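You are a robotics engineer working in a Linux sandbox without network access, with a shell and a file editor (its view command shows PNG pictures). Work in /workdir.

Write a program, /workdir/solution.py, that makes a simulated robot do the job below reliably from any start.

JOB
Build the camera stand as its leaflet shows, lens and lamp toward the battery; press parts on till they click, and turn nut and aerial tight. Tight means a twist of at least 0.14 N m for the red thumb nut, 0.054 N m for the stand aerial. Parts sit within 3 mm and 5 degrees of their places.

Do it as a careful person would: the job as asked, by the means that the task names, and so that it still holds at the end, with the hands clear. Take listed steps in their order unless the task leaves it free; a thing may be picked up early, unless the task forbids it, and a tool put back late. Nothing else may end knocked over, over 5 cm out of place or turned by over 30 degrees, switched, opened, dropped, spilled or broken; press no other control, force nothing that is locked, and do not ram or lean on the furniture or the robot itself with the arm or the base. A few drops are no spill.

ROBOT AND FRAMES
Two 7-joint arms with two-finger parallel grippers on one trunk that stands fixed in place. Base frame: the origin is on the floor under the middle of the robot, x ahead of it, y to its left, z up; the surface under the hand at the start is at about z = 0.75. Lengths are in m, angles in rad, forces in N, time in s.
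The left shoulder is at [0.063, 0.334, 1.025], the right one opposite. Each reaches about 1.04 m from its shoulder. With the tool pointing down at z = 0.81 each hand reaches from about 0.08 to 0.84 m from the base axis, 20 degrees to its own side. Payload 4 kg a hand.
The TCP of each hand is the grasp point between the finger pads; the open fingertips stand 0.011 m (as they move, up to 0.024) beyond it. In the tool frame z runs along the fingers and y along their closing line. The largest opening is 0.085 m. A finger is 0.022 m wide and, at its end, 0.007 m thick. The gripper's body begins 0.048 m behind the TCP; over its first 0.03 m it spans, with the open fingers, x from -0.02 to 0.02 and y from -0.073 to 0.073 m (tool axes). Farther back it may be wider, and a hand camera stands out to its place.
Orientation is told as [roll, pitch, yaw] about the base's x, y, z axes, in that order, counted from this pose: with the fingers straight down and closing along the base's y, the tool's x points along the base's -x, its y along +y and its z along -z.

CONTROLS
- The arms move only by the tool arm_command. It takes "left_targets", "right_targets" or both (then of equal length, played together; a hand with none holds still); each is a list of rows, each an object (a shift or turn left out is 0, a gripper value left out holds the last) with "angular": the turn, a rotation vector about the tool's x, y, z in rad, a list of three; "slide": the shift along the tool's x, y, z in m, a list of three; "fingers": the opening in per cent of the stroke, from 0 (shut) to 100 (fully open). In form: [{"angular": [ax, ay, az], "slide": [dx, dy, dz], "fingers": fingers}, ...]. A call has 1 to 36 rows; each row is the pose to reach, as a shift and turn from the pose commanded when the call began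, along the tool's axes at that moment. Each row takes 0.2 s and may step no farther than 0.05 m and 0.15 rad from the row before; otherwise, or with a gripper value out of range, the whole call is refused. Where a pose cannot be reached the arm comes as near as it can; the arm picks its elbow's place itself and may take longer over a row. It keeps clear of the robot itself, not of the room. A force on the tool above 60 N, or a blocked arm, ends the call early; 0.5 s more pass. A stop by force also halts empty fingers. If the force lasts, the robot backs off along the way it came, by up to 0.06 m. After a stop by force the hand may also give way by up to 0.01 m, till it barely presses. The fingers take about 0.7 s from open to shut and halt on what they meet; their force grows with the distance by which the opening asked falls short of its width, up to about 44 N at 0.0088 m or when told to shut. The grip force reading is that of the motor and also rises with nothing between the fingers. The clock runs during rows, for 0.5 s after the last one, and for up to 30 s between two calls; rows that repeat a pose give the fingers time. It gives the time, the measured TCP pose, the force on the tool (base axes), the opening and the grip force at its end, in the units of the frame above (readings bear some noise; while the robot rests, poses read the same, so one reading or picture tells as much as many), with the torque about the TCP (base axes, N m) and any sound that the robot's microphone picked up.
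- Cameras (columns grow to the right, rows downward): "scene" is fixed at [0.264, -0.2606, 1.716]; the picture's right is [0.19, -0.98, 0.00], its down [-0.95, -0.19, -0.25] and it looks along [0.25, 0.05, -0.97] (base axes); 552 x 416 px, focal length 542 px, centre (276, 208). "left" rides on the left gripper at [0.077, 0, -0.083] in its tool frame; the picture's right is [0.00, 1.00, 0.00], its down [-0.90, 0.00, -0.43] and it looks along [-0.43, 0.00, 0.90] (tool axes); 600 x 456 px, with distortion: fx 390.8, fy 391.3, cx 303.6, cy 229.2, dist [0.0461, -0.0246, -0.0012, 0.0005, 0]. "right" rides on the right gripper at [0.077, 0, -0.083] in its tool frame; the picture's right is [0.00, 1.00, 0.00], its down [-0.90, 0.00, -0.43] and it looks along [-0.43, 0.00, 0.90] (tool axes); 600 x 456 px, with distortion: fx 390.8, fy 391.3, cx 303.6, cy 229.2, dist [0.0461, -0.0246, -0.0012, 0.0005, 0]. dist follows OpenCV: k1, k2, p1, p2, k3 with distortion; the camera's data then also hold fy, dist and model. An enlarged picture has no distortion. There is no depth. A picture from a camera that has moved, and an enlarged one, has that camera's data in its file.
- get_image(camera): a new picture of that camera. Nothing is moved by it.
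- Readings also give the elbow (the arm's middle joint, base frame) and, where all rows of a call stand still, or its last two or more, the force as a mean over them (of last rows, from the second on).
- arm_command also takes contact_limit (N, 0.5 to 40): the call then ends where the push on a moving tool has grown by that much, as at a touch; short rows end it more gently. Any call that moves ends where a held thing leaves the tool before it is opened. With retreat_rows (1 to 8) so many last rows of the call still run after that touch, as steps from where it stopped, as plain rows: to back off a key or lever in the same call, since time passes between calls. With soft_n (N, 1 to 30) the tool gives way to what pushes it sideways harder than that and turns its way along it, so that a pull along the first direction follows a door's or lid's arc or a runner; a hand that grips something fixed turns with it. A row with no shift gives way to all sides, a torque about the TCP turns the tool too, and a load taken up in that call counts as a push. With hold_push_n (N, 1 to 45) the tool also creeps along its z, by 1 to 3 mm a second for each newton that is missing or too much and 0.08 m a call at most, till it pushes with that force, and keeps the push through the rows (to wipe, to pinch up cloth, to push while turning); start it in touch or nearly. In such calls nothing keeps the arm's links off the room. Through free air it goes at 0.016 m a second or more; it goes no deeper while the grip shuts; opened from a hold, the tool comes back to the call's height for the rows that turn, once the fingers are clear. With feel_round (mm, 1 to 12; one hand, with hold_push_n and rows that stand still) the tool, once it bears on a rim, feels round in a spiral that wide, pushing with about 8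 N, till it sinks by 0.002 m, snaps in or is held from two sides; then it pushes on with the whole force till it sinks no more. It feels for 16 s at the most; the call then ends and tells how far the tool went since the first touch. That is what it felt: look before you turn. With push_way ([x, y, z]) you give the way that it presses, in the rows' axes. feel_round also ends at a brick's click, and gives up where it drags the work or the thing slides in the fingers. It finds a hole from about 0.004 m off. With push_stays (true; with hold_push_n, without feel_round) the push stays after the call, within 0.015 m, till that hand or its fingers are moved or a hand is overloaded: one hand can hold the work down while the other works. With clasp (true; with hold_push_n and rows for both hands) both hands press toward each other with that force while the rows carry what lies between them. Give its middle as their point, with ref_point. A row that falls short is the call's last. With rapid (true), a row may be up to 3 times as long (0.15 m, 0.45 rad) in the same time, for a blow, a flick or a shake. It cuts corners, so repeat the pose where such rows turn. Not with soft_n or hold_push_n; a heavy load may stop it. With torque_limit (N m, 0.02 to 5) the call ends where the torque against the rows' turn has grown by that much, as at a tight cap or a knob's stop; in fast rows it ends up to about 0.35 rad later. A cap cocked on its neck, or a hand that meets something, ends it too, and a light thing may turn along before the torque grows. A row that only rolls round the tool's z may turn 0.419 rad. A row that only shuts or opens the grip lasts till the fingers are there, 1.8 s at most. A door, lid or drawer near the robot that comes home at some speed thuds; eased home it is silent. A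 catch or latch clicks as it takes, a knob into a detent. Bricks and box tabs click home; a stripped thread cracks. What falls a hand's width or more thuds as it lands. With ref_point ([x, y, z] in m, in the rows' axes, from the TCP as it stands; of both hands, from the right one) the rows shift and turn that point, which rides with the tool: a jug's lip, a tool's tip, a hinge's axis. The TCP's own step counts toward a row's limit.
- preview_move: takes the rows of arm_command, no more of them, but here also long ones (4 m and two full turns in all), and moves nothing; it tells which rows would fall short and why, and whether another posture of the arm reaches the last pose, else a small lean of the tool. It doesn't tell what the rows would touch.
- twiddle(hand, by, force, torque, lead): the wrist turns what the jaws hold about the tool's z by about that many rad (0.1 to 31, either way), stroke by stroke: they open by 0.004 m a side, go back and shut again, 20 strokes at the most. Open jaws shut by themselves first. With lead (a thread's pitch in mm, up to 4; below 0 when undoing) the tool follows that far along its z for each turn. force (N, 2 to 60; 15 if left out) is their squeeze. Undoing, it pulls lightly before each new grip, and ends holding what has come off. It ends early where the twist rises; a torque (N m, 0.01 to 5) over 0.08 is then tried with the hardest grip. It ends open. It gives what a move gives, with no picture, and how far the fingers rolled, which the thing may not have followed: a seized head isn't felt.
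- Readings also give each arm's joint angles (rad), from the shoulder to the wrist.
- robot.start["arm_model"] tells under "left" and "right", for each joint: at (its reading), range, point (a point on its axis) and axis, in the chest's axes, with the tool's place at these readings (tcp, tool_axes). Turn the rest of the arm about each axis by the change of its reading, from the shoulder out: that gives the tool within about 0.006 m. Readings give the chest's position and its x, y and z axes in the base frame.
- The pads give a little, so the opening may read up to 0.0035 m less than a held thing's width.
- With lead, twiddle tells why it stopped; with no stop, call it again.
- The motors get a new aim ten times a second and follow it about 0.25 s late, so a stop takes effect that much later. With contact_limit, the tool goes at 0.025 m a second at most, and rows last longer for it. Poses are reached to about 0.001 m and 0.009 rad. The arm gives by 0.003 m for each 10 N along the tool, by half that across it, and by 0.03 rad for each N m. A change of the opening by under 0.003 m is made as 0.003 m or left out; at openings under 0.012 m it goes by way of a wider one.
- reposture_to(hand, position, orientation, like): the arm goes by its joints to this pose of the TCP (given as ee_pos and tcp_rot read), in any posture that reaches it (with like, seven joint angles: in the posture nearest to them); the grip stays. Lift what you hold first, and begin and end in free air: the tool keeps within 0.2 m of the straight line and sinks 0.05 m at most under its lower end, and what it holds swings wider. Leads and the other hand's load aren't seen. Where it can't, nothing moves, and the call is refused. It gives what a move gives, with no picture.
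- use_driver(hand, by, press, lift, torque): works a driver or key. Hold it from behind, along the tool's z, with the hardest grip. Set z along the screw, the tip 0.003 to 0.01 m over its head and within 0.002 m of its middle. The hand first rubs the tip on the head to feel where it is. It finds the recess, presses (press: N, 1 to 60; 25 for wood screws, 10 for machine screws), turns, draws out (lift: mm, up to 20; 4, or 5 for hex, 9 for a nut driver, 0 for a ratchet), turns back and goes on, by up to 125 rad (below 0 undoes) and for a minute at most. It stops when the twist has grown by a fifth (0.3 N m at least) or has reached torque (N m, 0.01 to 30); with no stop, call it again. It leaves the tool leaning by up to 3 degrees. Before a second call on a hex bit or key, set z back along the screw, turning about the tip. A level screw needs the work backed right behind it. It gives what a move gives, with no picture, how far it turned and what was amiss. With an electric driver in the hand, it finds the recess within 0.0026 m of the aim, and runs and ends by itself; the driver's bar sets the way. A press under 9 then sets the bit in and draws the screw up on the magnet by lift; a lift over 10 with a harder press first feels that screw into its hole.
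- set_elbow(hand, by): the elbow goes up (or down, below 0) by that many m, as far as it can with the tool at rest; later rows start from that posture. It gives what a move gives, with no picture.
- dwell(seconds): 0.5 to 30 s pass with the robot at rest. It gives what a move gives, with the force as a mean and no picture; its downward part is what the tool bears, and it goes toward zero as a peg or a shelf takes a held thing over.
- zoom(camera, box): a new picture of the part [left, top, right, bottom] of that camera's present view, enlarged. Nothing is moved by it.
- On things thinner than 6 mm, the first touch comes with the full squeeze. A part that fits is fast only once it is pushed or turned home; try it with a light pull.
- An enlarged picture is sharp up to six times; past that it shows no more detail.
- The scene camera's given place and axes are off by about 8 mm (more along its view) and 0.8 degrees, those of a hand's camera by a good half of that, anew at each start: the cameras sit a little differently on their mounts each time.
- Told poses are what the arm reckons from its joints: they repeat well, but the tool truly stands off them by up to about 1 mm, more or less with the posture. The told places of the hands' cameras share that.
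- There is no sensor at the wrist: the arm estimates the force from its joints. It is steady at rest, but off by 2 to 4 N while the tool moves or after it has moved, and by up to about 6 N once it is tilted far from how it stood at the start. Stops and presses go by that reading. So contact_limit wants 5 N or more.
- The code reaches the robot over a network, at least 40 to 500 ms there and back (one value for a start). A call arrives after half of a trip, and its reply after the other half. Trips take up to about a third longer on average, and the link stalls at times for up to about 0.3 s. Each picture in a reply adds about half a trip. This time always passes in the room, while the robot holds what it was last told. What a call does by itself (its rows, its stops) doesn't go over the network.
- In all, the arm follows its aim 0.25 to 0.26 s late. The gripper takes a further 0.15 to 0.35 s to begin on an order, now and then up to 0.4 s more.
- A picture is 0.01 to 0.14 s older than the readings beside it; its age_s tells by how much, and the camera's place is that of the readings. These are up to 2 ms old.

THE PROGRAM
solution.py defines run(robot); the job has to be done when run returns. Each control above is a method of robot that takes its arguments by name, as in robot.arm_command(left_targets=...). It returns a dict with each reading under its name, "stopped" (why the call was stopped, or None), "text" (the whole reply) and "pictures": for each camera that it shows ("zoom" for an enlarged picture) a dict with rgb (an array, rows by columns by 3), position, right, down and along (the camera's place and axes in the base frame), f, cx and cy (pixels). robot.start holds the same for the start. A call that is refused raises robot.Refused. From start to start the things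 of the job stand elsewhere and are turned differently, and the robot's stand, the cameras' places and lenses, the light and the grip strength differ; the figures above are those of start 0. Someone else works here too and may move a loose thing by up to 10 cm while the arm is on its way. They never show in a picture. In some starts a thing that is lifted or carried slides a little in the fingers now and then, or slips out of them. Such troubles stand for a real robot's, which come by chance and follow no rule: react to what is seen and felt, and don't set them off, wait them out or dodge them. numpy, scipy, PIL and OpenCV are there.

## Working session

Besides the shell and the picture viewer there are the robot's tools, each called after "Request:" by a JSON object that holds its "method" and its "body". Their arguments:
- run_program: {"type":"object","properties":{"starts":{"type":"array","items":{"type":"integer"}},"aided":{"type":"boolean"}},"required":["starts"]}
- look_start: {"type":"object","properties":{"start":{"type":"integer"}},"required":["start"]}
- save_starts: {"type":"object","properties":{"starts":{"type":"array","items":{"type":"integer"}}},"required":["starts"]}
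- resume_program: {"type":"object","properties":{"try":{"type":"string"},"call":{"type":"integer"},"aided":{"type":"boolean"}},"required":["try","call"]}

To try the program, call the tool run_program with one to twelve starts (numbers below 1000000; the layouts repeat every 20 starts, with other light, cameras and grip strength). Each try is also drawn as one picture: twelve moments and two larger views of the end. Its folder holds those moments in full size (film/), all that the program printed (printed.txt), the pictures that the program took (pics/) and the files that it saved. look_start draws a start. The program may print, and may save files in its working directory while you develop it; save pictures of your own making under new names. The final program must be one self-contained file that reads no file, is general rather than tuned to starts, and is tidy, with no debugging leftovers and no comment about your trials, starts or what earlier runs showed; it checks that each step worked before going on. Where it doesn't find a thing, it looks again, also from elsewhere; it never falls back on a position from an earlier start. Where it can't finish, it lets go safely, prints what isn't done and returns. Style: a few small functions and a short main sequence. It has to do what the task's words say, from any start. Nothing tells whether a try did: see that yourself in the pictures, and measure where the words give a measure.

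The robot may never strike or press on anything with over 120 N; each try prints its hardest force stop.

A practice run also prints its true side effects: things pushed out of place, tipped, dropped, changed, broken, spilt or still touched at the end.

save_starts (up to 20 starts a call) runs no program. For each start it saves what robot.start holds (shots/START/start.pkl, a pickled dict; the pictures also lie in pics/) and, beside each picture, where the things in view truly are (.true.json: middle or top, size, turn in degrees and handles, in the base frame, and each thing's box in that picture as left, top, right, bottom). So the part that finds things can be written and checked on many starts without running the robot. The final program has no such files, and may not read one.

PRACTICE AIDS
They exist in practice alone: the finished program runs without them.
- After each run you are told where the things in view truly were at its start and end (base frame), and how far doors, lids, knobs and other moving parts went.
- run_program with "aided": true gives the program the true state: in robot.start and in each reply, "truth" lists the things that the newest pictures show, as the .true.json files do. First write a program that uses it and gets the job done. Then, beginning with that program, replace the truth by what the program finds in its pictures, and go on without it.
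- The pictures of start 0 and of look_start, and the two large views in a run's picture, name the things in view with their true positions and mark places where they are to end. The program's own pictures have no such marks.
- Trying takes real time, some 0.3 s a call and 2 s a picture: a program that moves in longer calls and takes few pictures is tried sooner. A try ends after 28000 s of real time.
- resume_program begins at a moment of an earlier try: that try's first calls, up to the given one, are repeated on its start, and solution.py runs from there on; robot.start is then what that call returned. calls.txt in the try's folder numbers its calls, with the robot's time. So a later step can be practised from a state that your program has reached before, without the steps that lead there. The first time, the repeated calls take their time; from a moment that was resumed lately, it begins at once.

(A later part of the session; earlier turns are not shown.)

View /workdir/tmp/scenes0.png

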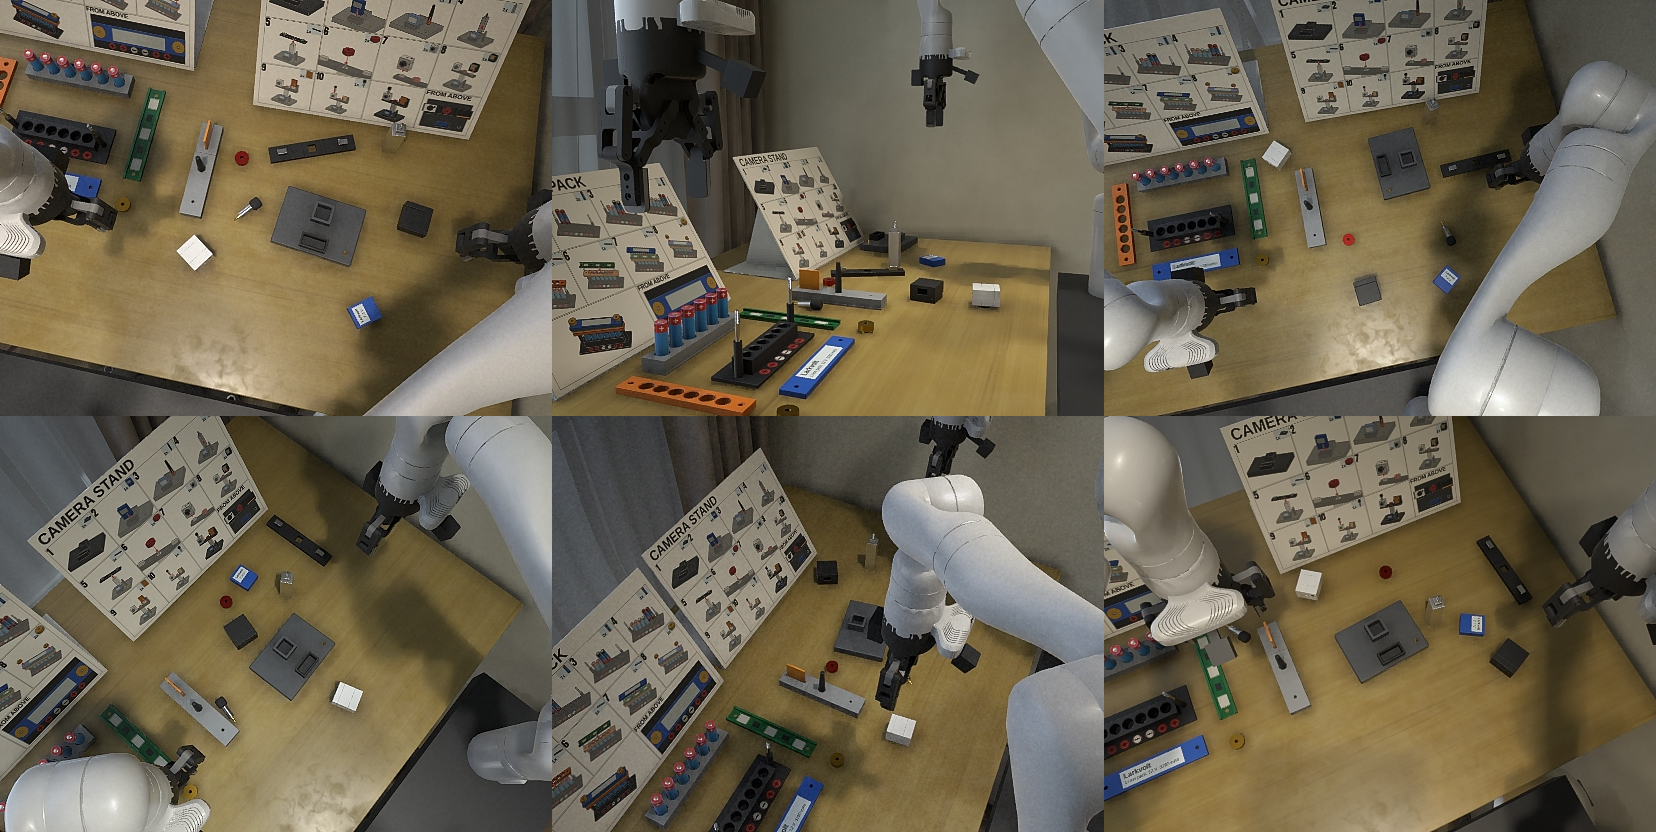

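```bash
cd /workdir; mkdir -p dev; cat > dev/base.py <<'E'
import numpy as np, cv2, pickle
from scipy.spatial.transform import Rotation as Rot
R0=np.diag([-1.,1,-1])
def rpy2R(r): return Rot.from_euler('xyz',r).as_matrix()@R0
def R2rpy(R): return Rot.from_matrix(R@R0).as_euler('xyz')
class Arm:
    def __init__(s,robot,hand):
        s.r=robot;s.h=hand;s.last=robot.start
    @property
    def p(s): return np.array(s.last[s.h+'_ee_pos'])
    @property
    def R(s): return rpy2R(s.last[s.h+'_tcp_rot'])
    def cmd(s,rows,**k):
        s.last=s.r.arm_command(**{s.h+'_targets':rows},**k); return s.last
    def rows(s,p,R,f=None,step=0.045,astep=0.14):
        d=s.R.T@(np.array(p)-s.p); a=Rot.from_matrix(s.R.T@R).as_rotvec()
        n=int(max(1,np.ceil(np.linalg.norm(d)/step),np.ceil(np.linalg.norm(a)/astep)))
        rows=[{'slide':(d*i/n).tolist(),'angular':(a*i/n).tolist()} for i in range(1,n+1)]
        if f is not None:
            for r in rows: r['fingers']=f
        return rows
    def go(s,p,R,f=None,step=0.045,astep=0.14,**k):
        return s.cmd(s.rows(p,R,f,step,astep),**k)
    def repost(s,p,R,**k):
        s.last=s.r.reposture_to(hand=s.h,position=list(map(float,p)),orientation=R2rpy(R).tolist(),**k); return s.last
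E
cat dev/base.py > solution.py; cat >> solution.py <<'E'
def run(robot):
    a=Arm(robot,'right')
    r=a.go([0.55,-0.32,1.0],rpy2R([0,-0.55,0]))
    print(r['text']); print(r.keys(), r['pictures'].keys())
    r=robot.get_image(camera='right'); print(r['text'], r.keys())
    for i in range(3):
        for j in range(3):
            r=robot.zoom(camera='right',box=[j*180,i*136,j*180+240,i*136+182])
    print(r['text'],r.keys(),{k:(v.shape if k=='rgb' else v) for k,v in r['pictures']['zoom'].items()})
E
```

```text
(no output)
```

Request:
{"method": "run_program", "body": {"starts": [0]}}

```text
start 0: the program ran to its end; ended at 4 s after 11 calls; force stops 0; side effects: none; picture: runs/004_start0/film.png
truly, at the start (base frame, m): stand foot middle [0.495, -0.308, 0.77], turned -96.0 degrees; stand bridge middle [0.641, -0.268, 0.759], turned -68.0 degrees; lamp filter middle [0.615, -0.075, 0.781], turned 0.0 degrees; stand battery middle [0.359, -0.415, 0.758], turned -142.0 degrees; stand aerial middle [0.555, -0.075, 0.791], turned -90.0 degrees; stand column middle [0.678, -0.412, 0.805], turned -85.0 degrees; red thumb nut middle [0.593, -0.142, 0.757], turned -15.0 degrees; stand camera middle [0.397, -0.103, 0.768], turned -34.0 degrees; stand lamp middle [0.541, -0.476, 0.766], turned -97.0 degrees; plug-in microphone middle [0.497, -0.174, 0.758], turned -171.0 degrees; thumb nut middle [0.46, 0.05, 0.757], turned -90.0 degrees; pack cover middle [0.48, 0.2, 0.754], turned -90.0 degrees; contact board middle [0.605, 0.05, 0.754], turned 0.0 degrees; pack base middle [0.565, 0.2, 0.8], turned -90.0 degrees; battery cell middle [0.69, 0.119, 0.786], turned -90.0 degrees; battery cell middle [0.69, 0.152, 0.786], turned -90.0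 degrees
truly, at the end (base frame, m): stand foot middle [0.495, -0.308, 0.77], turned -96.0 degrees; stand bridge middle [0.641, -0.268, 0.759], turned -68.0 degrees; lamp filter middle [0.615, -0.075, 0.781], turned 0.0 degrees; stand aerial middle [0.555, -0.075, 0.791], turned -90.0 degrees; stand column middle [0.678, -0.412, 0.805], turned -85.0 degrees; red thumb nut middle [0.593, -0.142, 0.757], turned -15.0 degrees; stand camera middle [0.397, -0.103, 0.768], turned -34.0 degrees; stand lamp middle [0.541, -0.476, 0.766], turned -97.0 degrees; plug-in microphone middle [0.497, -0.174, 0.758], turned -171.0 degrees; thumb nut middle [0.46, 0.05, 0.757], turned -90.0 degrees; camera stand leaflet middle [0.811, -0.345, 0.883], turned -88.0 degrees; pack cover middle [0.48, 0.2, 0.754], turned -90.0 degrees; contact board middle [0.605, 0.05, 0.754], turned 0.0 degrees; pack base middle [0.565, 0.2, 0.8], turned -90.0 degrees; battery cell middle [0.69, 0.119, 0.786], turned -90.0 degrees; battery cell middle [0.69, 0.152, 0.786], turned -90.0 degrees
t: 1.8
left_ee_pos: [0.3755, 0.0282, 1.0312]
left_tcp_rot: [0.002, -0.002, 0.0]
left_ft_force: [0.2, 0.6, 0.4]
left_torque: [-0.02, 0.05, 0.04]
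left_gripper_width: 0.0853
left_finger_force: 0.1
left_joint angles: [0.7, 0.326, -0.086, 1.513, 0.03, 1.304, 2.353]
left_elbow: [0.166, 0.248, 1.424]
right_ee_pos: [0.5501, -0.3191, 1.0002]
right_tcp_rot: [0.0, -0.545, -0.004]
right_ft_force: [-1.4, -0.1, -0.3]
right_torque: [0.06, -0.06, 0.15]
right_gripper_width: 0.0853
right_finger_force: 0.1
right_joint angles: [0.44, 0.168, 0.475, 2.011, -0.183, 0.442, -2.993]
right_elbow: [0.1278, -0.3049, 1.439]
right joints allow a turn about the tool's z of: [1.047, -6.283]
chest position: [0.0001, 0.0001, 1.0251]
chest axes: [[1.0, 0.0, 0.0], [0.0, 1.0, 0.0], [0.0, 0.0, 1.0]]
dict_keys(['stopped', 'text', 't', 'left_ee_pos', 'left_tcp_rot', 'left_ft_force', 'left_torque', 'left_gripper_width', 'left_finger_force', 'left_joint angles', 'left_elbow', 'right_ee_pos', 'right_tcp_rot', 'right_ft_force', 'right_torque', 'right_gripper_width', 'right_finger_force', 'right_joint angles', 'right_elbow', "right joints allow a turn about the tool's z of", 'chest position', 'chest axes', 'pictures']) dict_keys([])
taken dict_keys(['stopped', 'text', 'taken', 'pictures'])
2.52 times; it has an f, cx and cy of its own dict_keys(['stopped', 'text', '2.52 times; it has an f, cx and cy of its own', 'pictures']) {'position': array([ 0.4403, -0.3201,  1.0314]), 'right': array([6.e-04, 1.e+00, 8.e-04]), 'down': array([ 0.5476, -0.001 ,  0.8368]), 'along': array([ 0.8368, -0.    , -0.5476]), 'f': 984.7, 'cx': -136.7, 'cy': -106.4, 'age_s': 0.036, 'rgb': (453, 600, 3)}
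```

```bash
cd /workdir; ls runs/004_start0 runs/004_start0/pics; cat runs/004_start0/calls.txt | cut -c1-300
```

```text
runs/004_start0:
calls.txt
film
film.png
pics
printed.txt
solution.py

runs/004_start0/pics:
000_left.json
000_left.png
000_right.json
000_right.png
000_scene.json
000_scene.png
002_right.json
002_right.png
003_zoom.json
003_zoom.png
004_zoom.json
004_zoom.png
005_zoom.json
005_zoom.png
006_zoom.json
006_zoom.png
007_zoom.json
007_zoom.png
008_zoom.json
008_zoom.png
009_zoom.json
009_zoom.png
010_zoom.json
010_zoom.png
011_zoom.json
011_zoom.png
1 1.8 s arm_command
2 1.9 s get_image
3 2.1 s zoom
4 2.2 s zoom
5 2.4 s zoom
6 2.6 s zoom
7 2.8 s zoom
8 3.0 s zoom
9 3.2 s zoom
10 3.3 s zoom
11 3.5 s zoom
```

View /workdir/runs/004_start0/film.png

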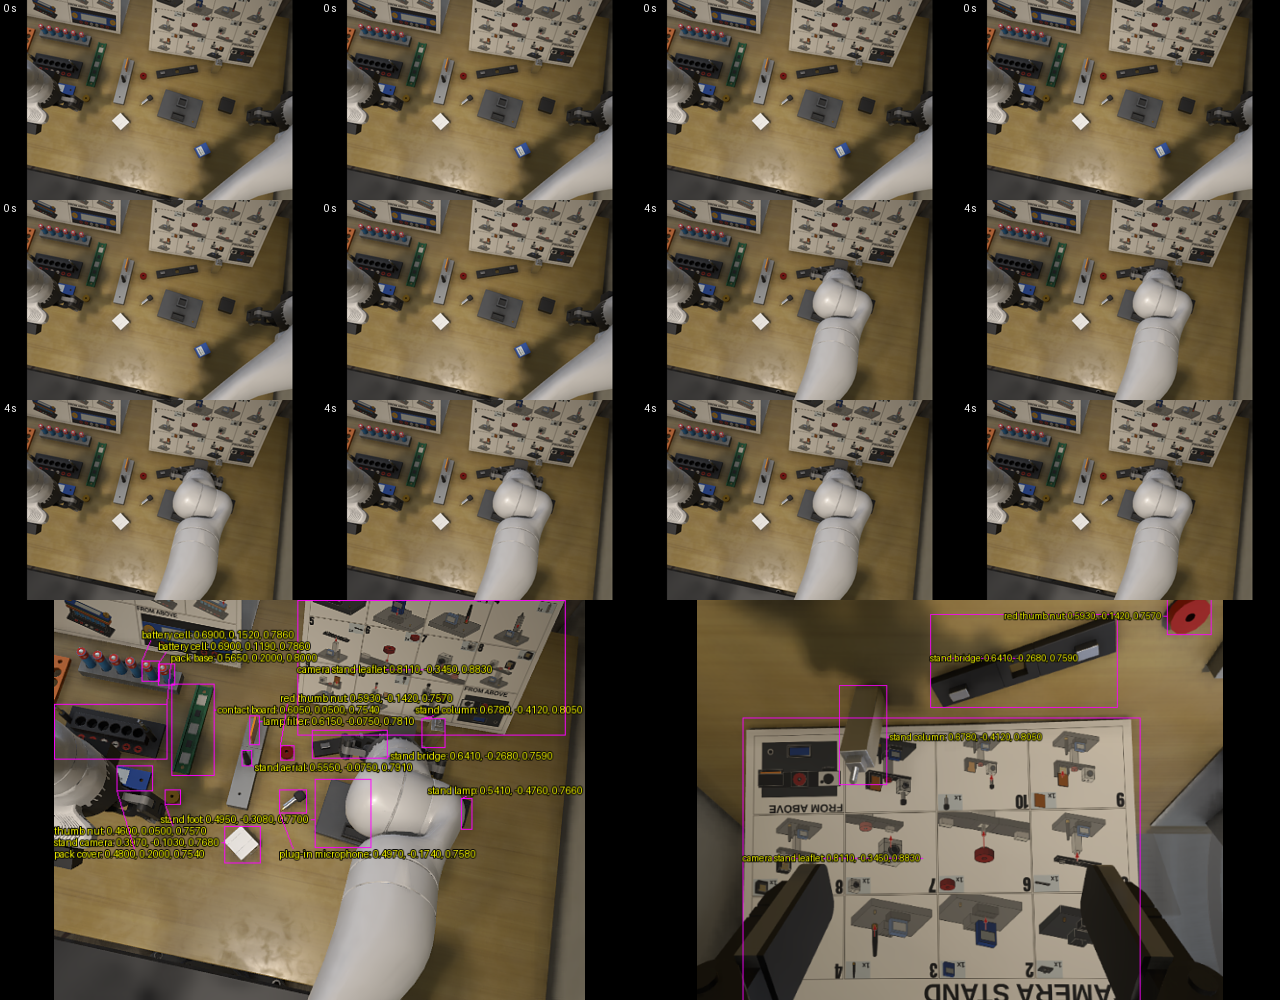

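```bash
cd /workdir; cat >> dev/base.py <<'E'
def proj(pic,P):
    d=np.atleast_2d(P)-pic['position']
    z=d@pic['along']
    return np.stack([pic['cx']+pic['f']*(d@pic['right'])/z,pic['cy']+pic['f']*(d@pic['down'])/z],-1)
CAM=np.array([0.077,0,-0.083]); CAL=np.array([-0.43,0,0.903])
def look(a,P,R,dist):
    return a.go(np.array(P)-R@(CAM+dist*CAL),R)
E
cat dev/base.py > solution.py; cat >> solution.py <<'E'
from PIL import Image
def run(robot):
    a=Arm(robot,'right')
    R=rpy2R([0,-0.6,0])
    C=np.array([0.811,-0.345,0.883]); up=np.array([0.55,0,0.835]); rt=np.array([0.035,-1,0])
    for i,v in enumerate([0.075,-0.02,-0.11]):
        for j,u in enumerate([-0.15,-0.05,0.05,0.15]):
            P=C+v*up+u*rt
            look(a,P+[0,0,0.05],R if i<2 else rpy2R([0,-0.3,0]),0.3)
            pic=robot.get_image(camera='right')['pictures']['right']
            x,y=proj(pic,P)[0]
            z=robot.zoom(camera='right',box=[int(x-92),int(y-76),int(x+92),int(y+76)])['pictures']['zoom']
            Image.fromarray(z['rgb'][::-1,::-1]).save(f'panel{i}{j}.png')
E
```

```text
(no output)
```

Request:
{"method": "run_program", "body": {"starts": [1]}}

```text
start 1: the program ran to its end; ended at 40 s after 36 calls; force stops 0; side effects: none; picture: runs/005_start1/film.png
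truly, at the start (base frame, m): stand foot middle [0.585, -0.55, 0.77], turned 84.0 degrees; stand bridge middle [0.559, -0.273, 0.759], turned -156.0 degrees; lamp filter middle [0.615, -0.075, 0.781], turned 0.0 degrees; stand battery middle [0.442, -0.411, 0.758], turned 55.0 degrees; stand aerial middle [0.555, -0.075, 0.791], turned -90.0 degrees; stand column middle [0.52, -0.36, 0.805], turned -88.0 degrees; red thumb nut middle [0.611, -0.169, 0.757], turned -53.0 degrees; stand camera middle [0.29, -0.143, 0.768], turned 98.0 degrees; stand lamp middle [0.401, -0.152, 0.766], turned -8.0 degrees; plug-in microphone middle [0.597, -0.021, 0.758], turned -56.0 degrees; cell spacer middle [0.605, 0.35, 0.755], turned 0.0 degrees; battery cell middle [0.69, 0.28, 0.786], turned -90.0 degrees; battery cell middle [0.69, 0.248, 0.786], turned -90.0 degrees; pack base middle [0.565, 0.2, 0.8], turned -90.0 degrees; pack cover middle [0.48, 0.2, 0.754], turned -90.0 degrees; battery cell middle [0.69, 0.216, 0.786], turned -90.0 degrees
truly, at the end (base frame, m): stand foot middle [0.585, -0.55, 0.77], turned 84.0 degrees; stand bridge middle [0.559, -0.273, 0.759], turned -156.0 degrees; lamp filter middle [0.615, -0.075, 0.781], turned 0.0 degrees; stand battery middle [0.442, -0.411, 0.758], turned 55.0 degrees; stand aerial middle [0.555, -0.075, 0.791], turned -90.0 degrees; stand column middle [0.52, -0.36, 0.805], turned -88.0 degrees; red thumb nut middle [0.611, -0.169, 0.757], turned -53.0 degrees; stand camera middle [0.29, -0.143, 0.768], turned 98.0 degrees; stand lamp middle [0.401, -0.152, 0.766], turned -8.0 degrees; plug-in microphone middle [0.597, -0.021, 0.758], turned -56.0 degrees; camera stand leaflet middle [0.772, -0.388, 0.883], turned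 -93.0 degrees; cell spacer middle [0.605, 0.35, 0.755], turned 0.0 degrees; battery cell middle [0.69, 0.28, 0.786], turned -90.0 degrees; battery cell middle [0.69, 0.248, 0.786], turned -90.0 degrees; pack base middle [0.565, 0.2, 0.8], turned -90.0 degrees; pack cover middle [0.48, 0.2, 0.754], turned -90.0 degrees
```

```bash
cd /workdir; ls runs/005_start1; python3 -c "
import numpy as np
from PIL import Image
for i in range(3):
    ims=[np.array(Image.open(f'runs/005_start1/panel{i}{j}.png').resize((552,456))) for j in range(4)]
    Image.fromarray(np.vstack([np.hstack(ims[:2]),np.hstack(ims[2:])])).save(f'tmp/row{i}.png')
"
```

```text
calls.txt
film
film.png
panel00.png
panel01.png
panel02.png
panel03.png
panel10.png
panel11.png
panel12.png
panel13.png
panel20.png
panel21.png
panel22.png
panel23.png
pics
printed.txt
solution.py
```

View /workdir/tmp/row0.png

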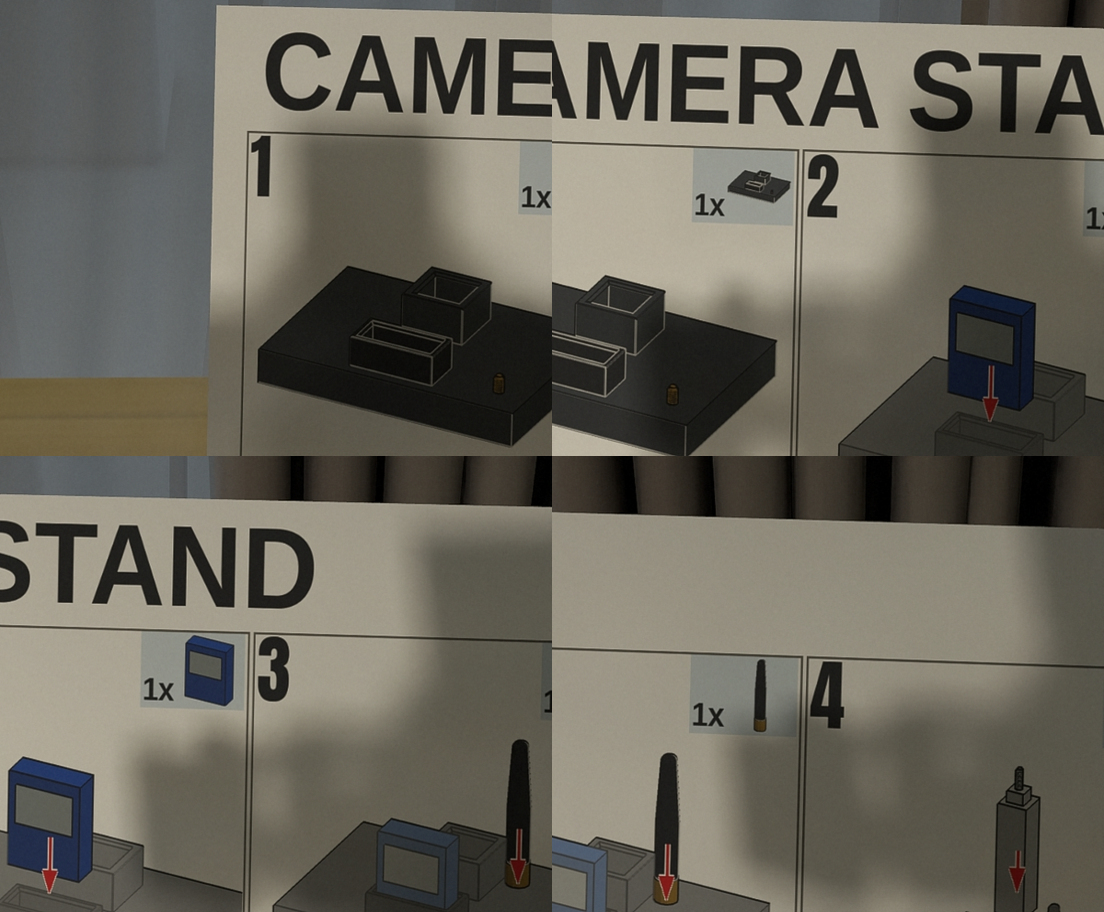

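View /workdir/tmp/row1.png

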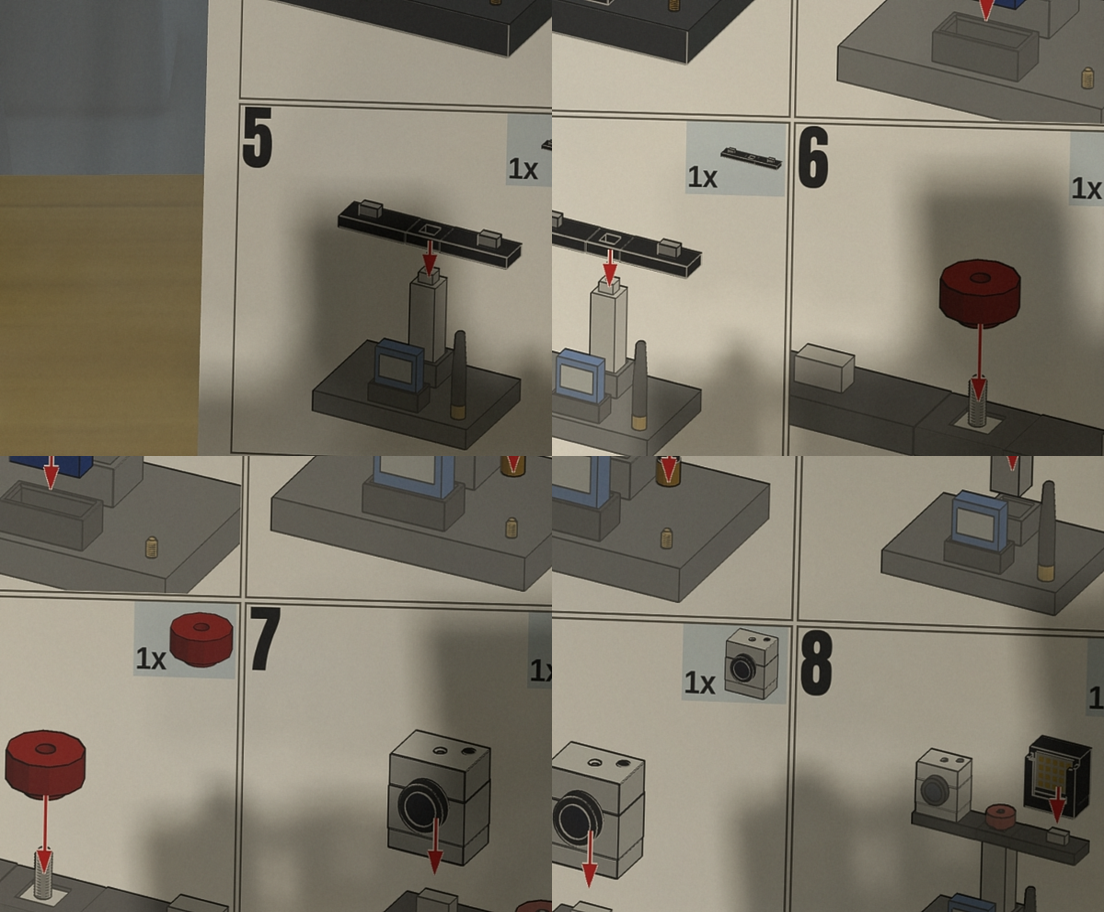

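View /workdir/tmp/row2.png

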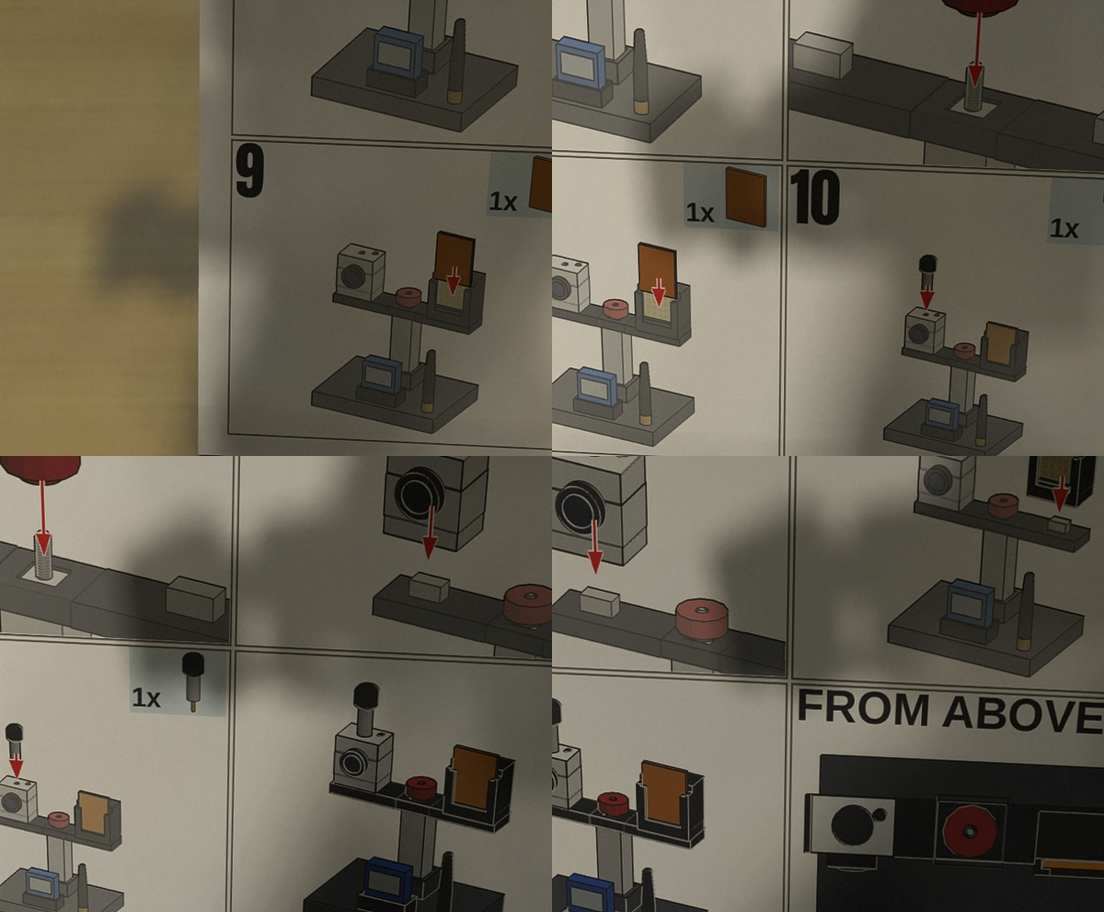

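```bash
cd /workdir; cat dev/base.py > solution.py; cat >> solution.py <<'E'
from PIL import Image
def run(robot):
    a=Arm(robot,'right')
    th={t['name']:t for t in robot.start['truth']} if isinstance(robot.start['truth'],list) else robot.start['truth']
    print(robot.start['truth'])
    out={}
    for name in ['stand foot','stand battery','stand lamp','stand column','stand bridge','red thumb nut','plug-in microphone','stand camera','stand aerial','lamp filter']:
        t=th[name]; P=np.array(t['centre']); s=max(t['size'])
        out[name]=[]
        for k,(yaw,pitch) in enumerate([(0,0.44),(0,-0.3),(-1.5,-0.3),(-2.9,-0.3),(1.2,-0.3)]):
            R=rpy2R([0,pitch,yaw])
            d=0.27 if k else 0.25
            if P[0]>0.6 and k==3: continue
            tgt=P-R@(CAM+d*CAL)
            a.go(tgt+[0,0,0.0],R)
            pic=robot.get_image(camera='right')['pictures']['right']
            x,y=proj(pic,P)[0]; w=max(50,s*0.75*390/d)
            z=robot.zoom(camera='right',box=[int(x-w),int(y-w*0.76),int(x+w),int(y+w*0.76)])['pictures']['zoom']
            out[name].append((pic,z,a.p,a.R))
            print(name,k,np.round(tgt-a.p,4),a.last['stopped'],a.last['right_joint angles'])
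    pickle.dump(out,open('views.pkl','wb'))
E
```

```text
(no output)
```

Request:
{"method": "run_program", "body": {"starts": [0], "aided": true}}

```text
start 0: the program ran to its end; ended at 120 s after 141 calls; force stops 0; side effects: none; picture: runs/006_start0/film.png
truly, at the start (base frame, m): stand foot middle [0.495, -0.308, 0.77], turned -96.0 degrees; stand bridge middle [0.641, -0.268, 0.759], turned -68.0 degrees; lamp filter middle [0.615, -0.075, 0.781], turned 0.0 degrees; stand battery middle [0.359, -0.415, 0.758], turned -142.0 degrees; stand aerial middle [0.555, -0.075, 0.791], turned -90.0 degrees; stand column middle [0.678, -0.412, 0.805], turned -85.0 degrees; red thumb nut middle [0.593, -0.142, 0.757], turned -15.0 degrees; stand camera middle [0.397, -0.103, 0.768], turned -34.0 degrees; stand lamp middle [0.541, -0.476, 0.766], turned -97.0 degrees; plug-in microphone middle [0.497, -0.174, 0.758], turned -171.0 degrees; thumb nut middle [0.46, 0.05, 0.757], turned -90.0 degrees; pack cover middle [0.48, 0.2, 0.754], turned -90.0 degrees; contact board middle [0.605, 0.05, 0.754], turned 0.0 degrees; pack base middle [0.565, 0.2, 0.8], turned -90.0 degrees; battery cell middle [0.69, 0.119, 0.786], turned -90.0 degrees; battery cell middle [0.69, 0.152, 0.786], turned -90.0 degrees
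truly, at the end (base frame, m): stand foot middle [0.495, -0.308, 0.77], turned -96.0 degrees; stand bridge middle [0.641, -0.268, 0.759], turned -68.0 degrees; lamp filter middle [0.615, -0.075, 0.781], turned 0.0 degrees; stand battery middle [0.359, -0.415, 0.758], turned -142.0 degrees; stand aerial middle [0.555, -0.075, 0.791], turned -90.0 degrees; stand column middle [0.678, -0.412, 0.805], turned -85.0 degrees; red thumb nut middle [0.593, -0.142, 0.757], turned -15.0 degrees; stand camera middle [0.397, -0.103, 0.768], turned -34.0 degrees; stand lamp middle [0.541, -0.476, 0.766], turned -97.0 degrees; plug-in microphone middle [0.497, -0.174, 0.758], turned -171.0 degrees; contact board middle [0.605, 0.05, 0.754], turned 0.0 degrees; thumb nut middle [0.46, 0.05, 0.757], turned -90.0 degrees; battery cell middle [0.69, 0.119, 0.786], turned -90.0 degrees; battery cell middle [0.69, 0.152, 0.786], turned -90.0 degrees; battery cell middle [0.69, 0.184, 0.786], turned -90.0 degrees; pack base middle [0.565, 0.2, 0.8], turned -90.0 degrees
956, 1.443, 1.724, -0.993, 1.079, -3.063]
stand bridge 4 [0.0001 0.0001 0.0014] None [0.281, 0.78, 0.864, 1.475, -0.916, 1.281, -1.154]
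red thumb nut 0 [ 0.0024  0.0184 -0.0005] None [0.433, 1.227, 1.073, 0.468, -0.988, 2.047, -3.061]
red thumb nut 1 [ 0.      0.0007 -0.0011] None [1.33, 0.841, 1.447, 1.923, -1.049, 0.986, -2.641]
red thumb nut 2 [ 0.0649  0.0698 -0.0003] None [1.347, 0.946, 1.485, 1.812, -1.012, 1.066, -3.03]
red thumb nut 3 [ 0.1533  0.0054 -0.0002] None [1.347, 0.948, 1.485, 1.812, -1.012, 1.066, -3.03]
red thumb nut 4 [-0.0005 -0.0006 -0.0003] None [0.637, 0.696, 0.953, 1.695, -0.956, 1.15, -1.281]
plug-in microphone 0 [-0.0004  0.0003 -0.0001] None [0.675, 1.091, 1.148, 1.058, -0.836, 1.908, -2.882]
plug-in microphone 1 [ 0.     -0.0005 -0.    ] None [1.58, 0.738, 1.627, 2.224, -1.019, 0.881, -2.539]
plug-in microphone 2 [ 0.0463  0.0507 -0.0002] None [1.274, 1.669, 2.374, 1.944, -1.363, 2.046, -3.063]
plug-in microphone 3 [ 1.344e-01 -1.220e-02 -1.000e-04] None [1.269, 1.665, 2.37, 1.95, -1.365, 2.046, -3.061]
plug-in microphone 4 [ 0.0105 -0.0567 -0.0006] None [1.122, 1.456, 2.199, 2.152, -1.414, 1.962, -1.81]
stand camera 0 [-0.0222  0.0813  0.0083] None [1.134, 1.457, 2.183, 2.056, -1.367, 1.986, -1.925]
stand camera 1 [ 0.0003  0.0007 -0.0008] None [1.721, 1.461, 2.346, 2.272, -1.14, 1.824, -2.457]
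stand camera 2 [0.0548 0.0598 0.0003] None [1.646, 1.593, 2.358, 2.063, -1.183, 1.963, -3.058]
stand camera 3 [ 0.1425 -0.0051  0.0004] None [1.634, 1.606, 2.372, 2.059, -1.189, 1.983, -3.06]
stand camera 4 [ 0.0006  0.0002 -0.0004] None [1.325, 0.775, 1.78, 2.278, -1.089, 1.374, -0.967]
stand aerial 0 [0.021  0.011  0.0034] None [0.67, 1.15, 1.192, 0.693, -1.026, 2.049, -3.061]
stand aerial 1 [-0.0901  0.0108  0.0031] None [0.744, 1.114, 1.223, 0.831, -0.995, 1.972, -3.009]
stand aerial 2 [-0.0107  0.0933  0.003 ] None [0.756, 1.11, 1.23, 0.843, -0.993, 1.963, -3.026]
stand aerial 3 [0.0767 0.029  0.0029] None [0.752, 1.112, 1.232, 0.841, -0.998, 1.963, -3.061]
stand aerial 4 [-0.0364 -0.0704  0.0029] None [0.754, 1.112, 1.232, 0.841, -0.998, 1.963, -3.061]
lamp filter 0 [ 0.0834  0.0085 -0.0065] None [0.744, 1.15, 1.312, 0.801, -1.079, 2.014, -3.058]
lamp filter 1 [-0.0346  0.0084 -0.0064] None [0.752, 1.145, 1.318, 0.82, -1.077, 2.004, -3.058]
lamp filter 2 [ 0.0444  0.0922 -0.0061] None [0.752, 1.145, 1.316, 0.819, -1.079, 2.004, -3.06]
lamp filter 4 [ 0.0196 -0.0715 -0.0062] None [0.752, 1.145, 1.316, 0.819, -1.079, 2.004, -3.06]
```

```bash
cd /workdir; head -c 1500 runs/006_start0/printed.txt; python3 -c "
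import numpy as np,pickle
from PIL import Image
o=pickle.load(open('runs/006_start0/views.pkl','rb'))
def sheet(L,fn,n=3):
    ims=[np.array(Image.fromarray(o[a][k][1]['rgb'][::-1,::-1]).resize((600,456))) for a,k in L]
    while len(ims)%n: ims.append(ims[0]*0)
    Image.fromarray(np.vstack([np.hstack(ims[i:i+n]) for i in range(0,len(ims),n)])).save(fn)
sheet([('stand foot',k) for k in range(5)]+[('stand column',1)],'tmp/a.png')
sheet([('stand battery',k) for k in (0,1,4)]+[('stand lamp',k) for k in (0,1,4)],'tmp/b.png')
sheet([('stand camera',k) for k in (1,2,4)]+[('plug-in microphone',k) for k in (0,1,4)],'tmp/c.png')
sheet([('stand bridge',k) for k in (0,1)]+[('red thumb nut',k) for k in (1,)]+[('stand aerial',1),('lamp filter',3),('stand column',0)],'tmp/d.png')
"
```

```text
[{'name': 'stand foot', 'centre': [0.495, -0.308, 0.77], 'size': [0.15, 0.11, 0.04], 'yaw': -96.0, 'tilt': 0, 'foot_top_z': [0.75, 0.79]}, {'name': 'stand bridge', 'centre': [0.641, -0.268, 0.759], 'size': [0.164, 0.03, 0.019], 'yaw': -68.0, 'tilt': 0, 'foot_top_z': [0.75, 0.769]}, {'name': 'lamp filter', 'centre': [0.615, -0.075, 0.781], 'size': [0.042, 0.004, 0.054], 'yaw': 0.0, 'tilt': 0, 'foot_top_z': [0.754, 0.808]}, {'name': 'stand battery', 'centre': [0.359, -0.415, 0.758], 'size': [0.04, 0.016, 0.048], 'yaw': -142.0, 'tilt': 90, 'foot_top_z': [0.75, 0.766]}, {'name': 'stand aerial', 'centre': [0.555, -0.075, 0.791], 'size': [0.013, 0.013, 0.075], 'yaw': -90.0, 'tilt': 0, 'foot_top_z': [0.754, 0.829]}, {'name': 'stand column', 'centre': [0.678, -0.412, 0.805], 'size': [0.024, 0.024, 0.11], 'yaw': -85.0, 'tilt': 0, 'foot_top_z': [0.75, 0.86]}, {'name': 'red thumb nut', 'centre': [0.593, -0.142, 0.757], 'size': [0.027, 0.027, 0.014], 'yaw': -15.0, 'tilt': 0, 'foot_top_z': [0.75, 0.764]},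 {'name': 'stand camera', 'centre': [0.397, -0.103, 0.768], 'size': [0.042, 0.037, 0.048], 'yaw': -34.0, 'tilt': 90, 'foot_top_z': [0.75, 0.787]}, {'name': 'stand lamp', 'centre': [0.541, -0.476, 0.766], 'size': [0.05, 0.032, 0.052], 'yaw': -97.0, 'tilt': 90, 'foot_top_z': [0.75, 0.782]}, {'name': 'plug-in microphone', 'centre': [0.497, -0.174, 0.758], 'size': [0.021, 0.021, 0.06], 'yaw': -171.0, 'tilt': 82, 'foot_top_z': [0.743, 0.774]}, {'name': 'thumb nut', 'centre': [0.46, 0.05, 0.757
```

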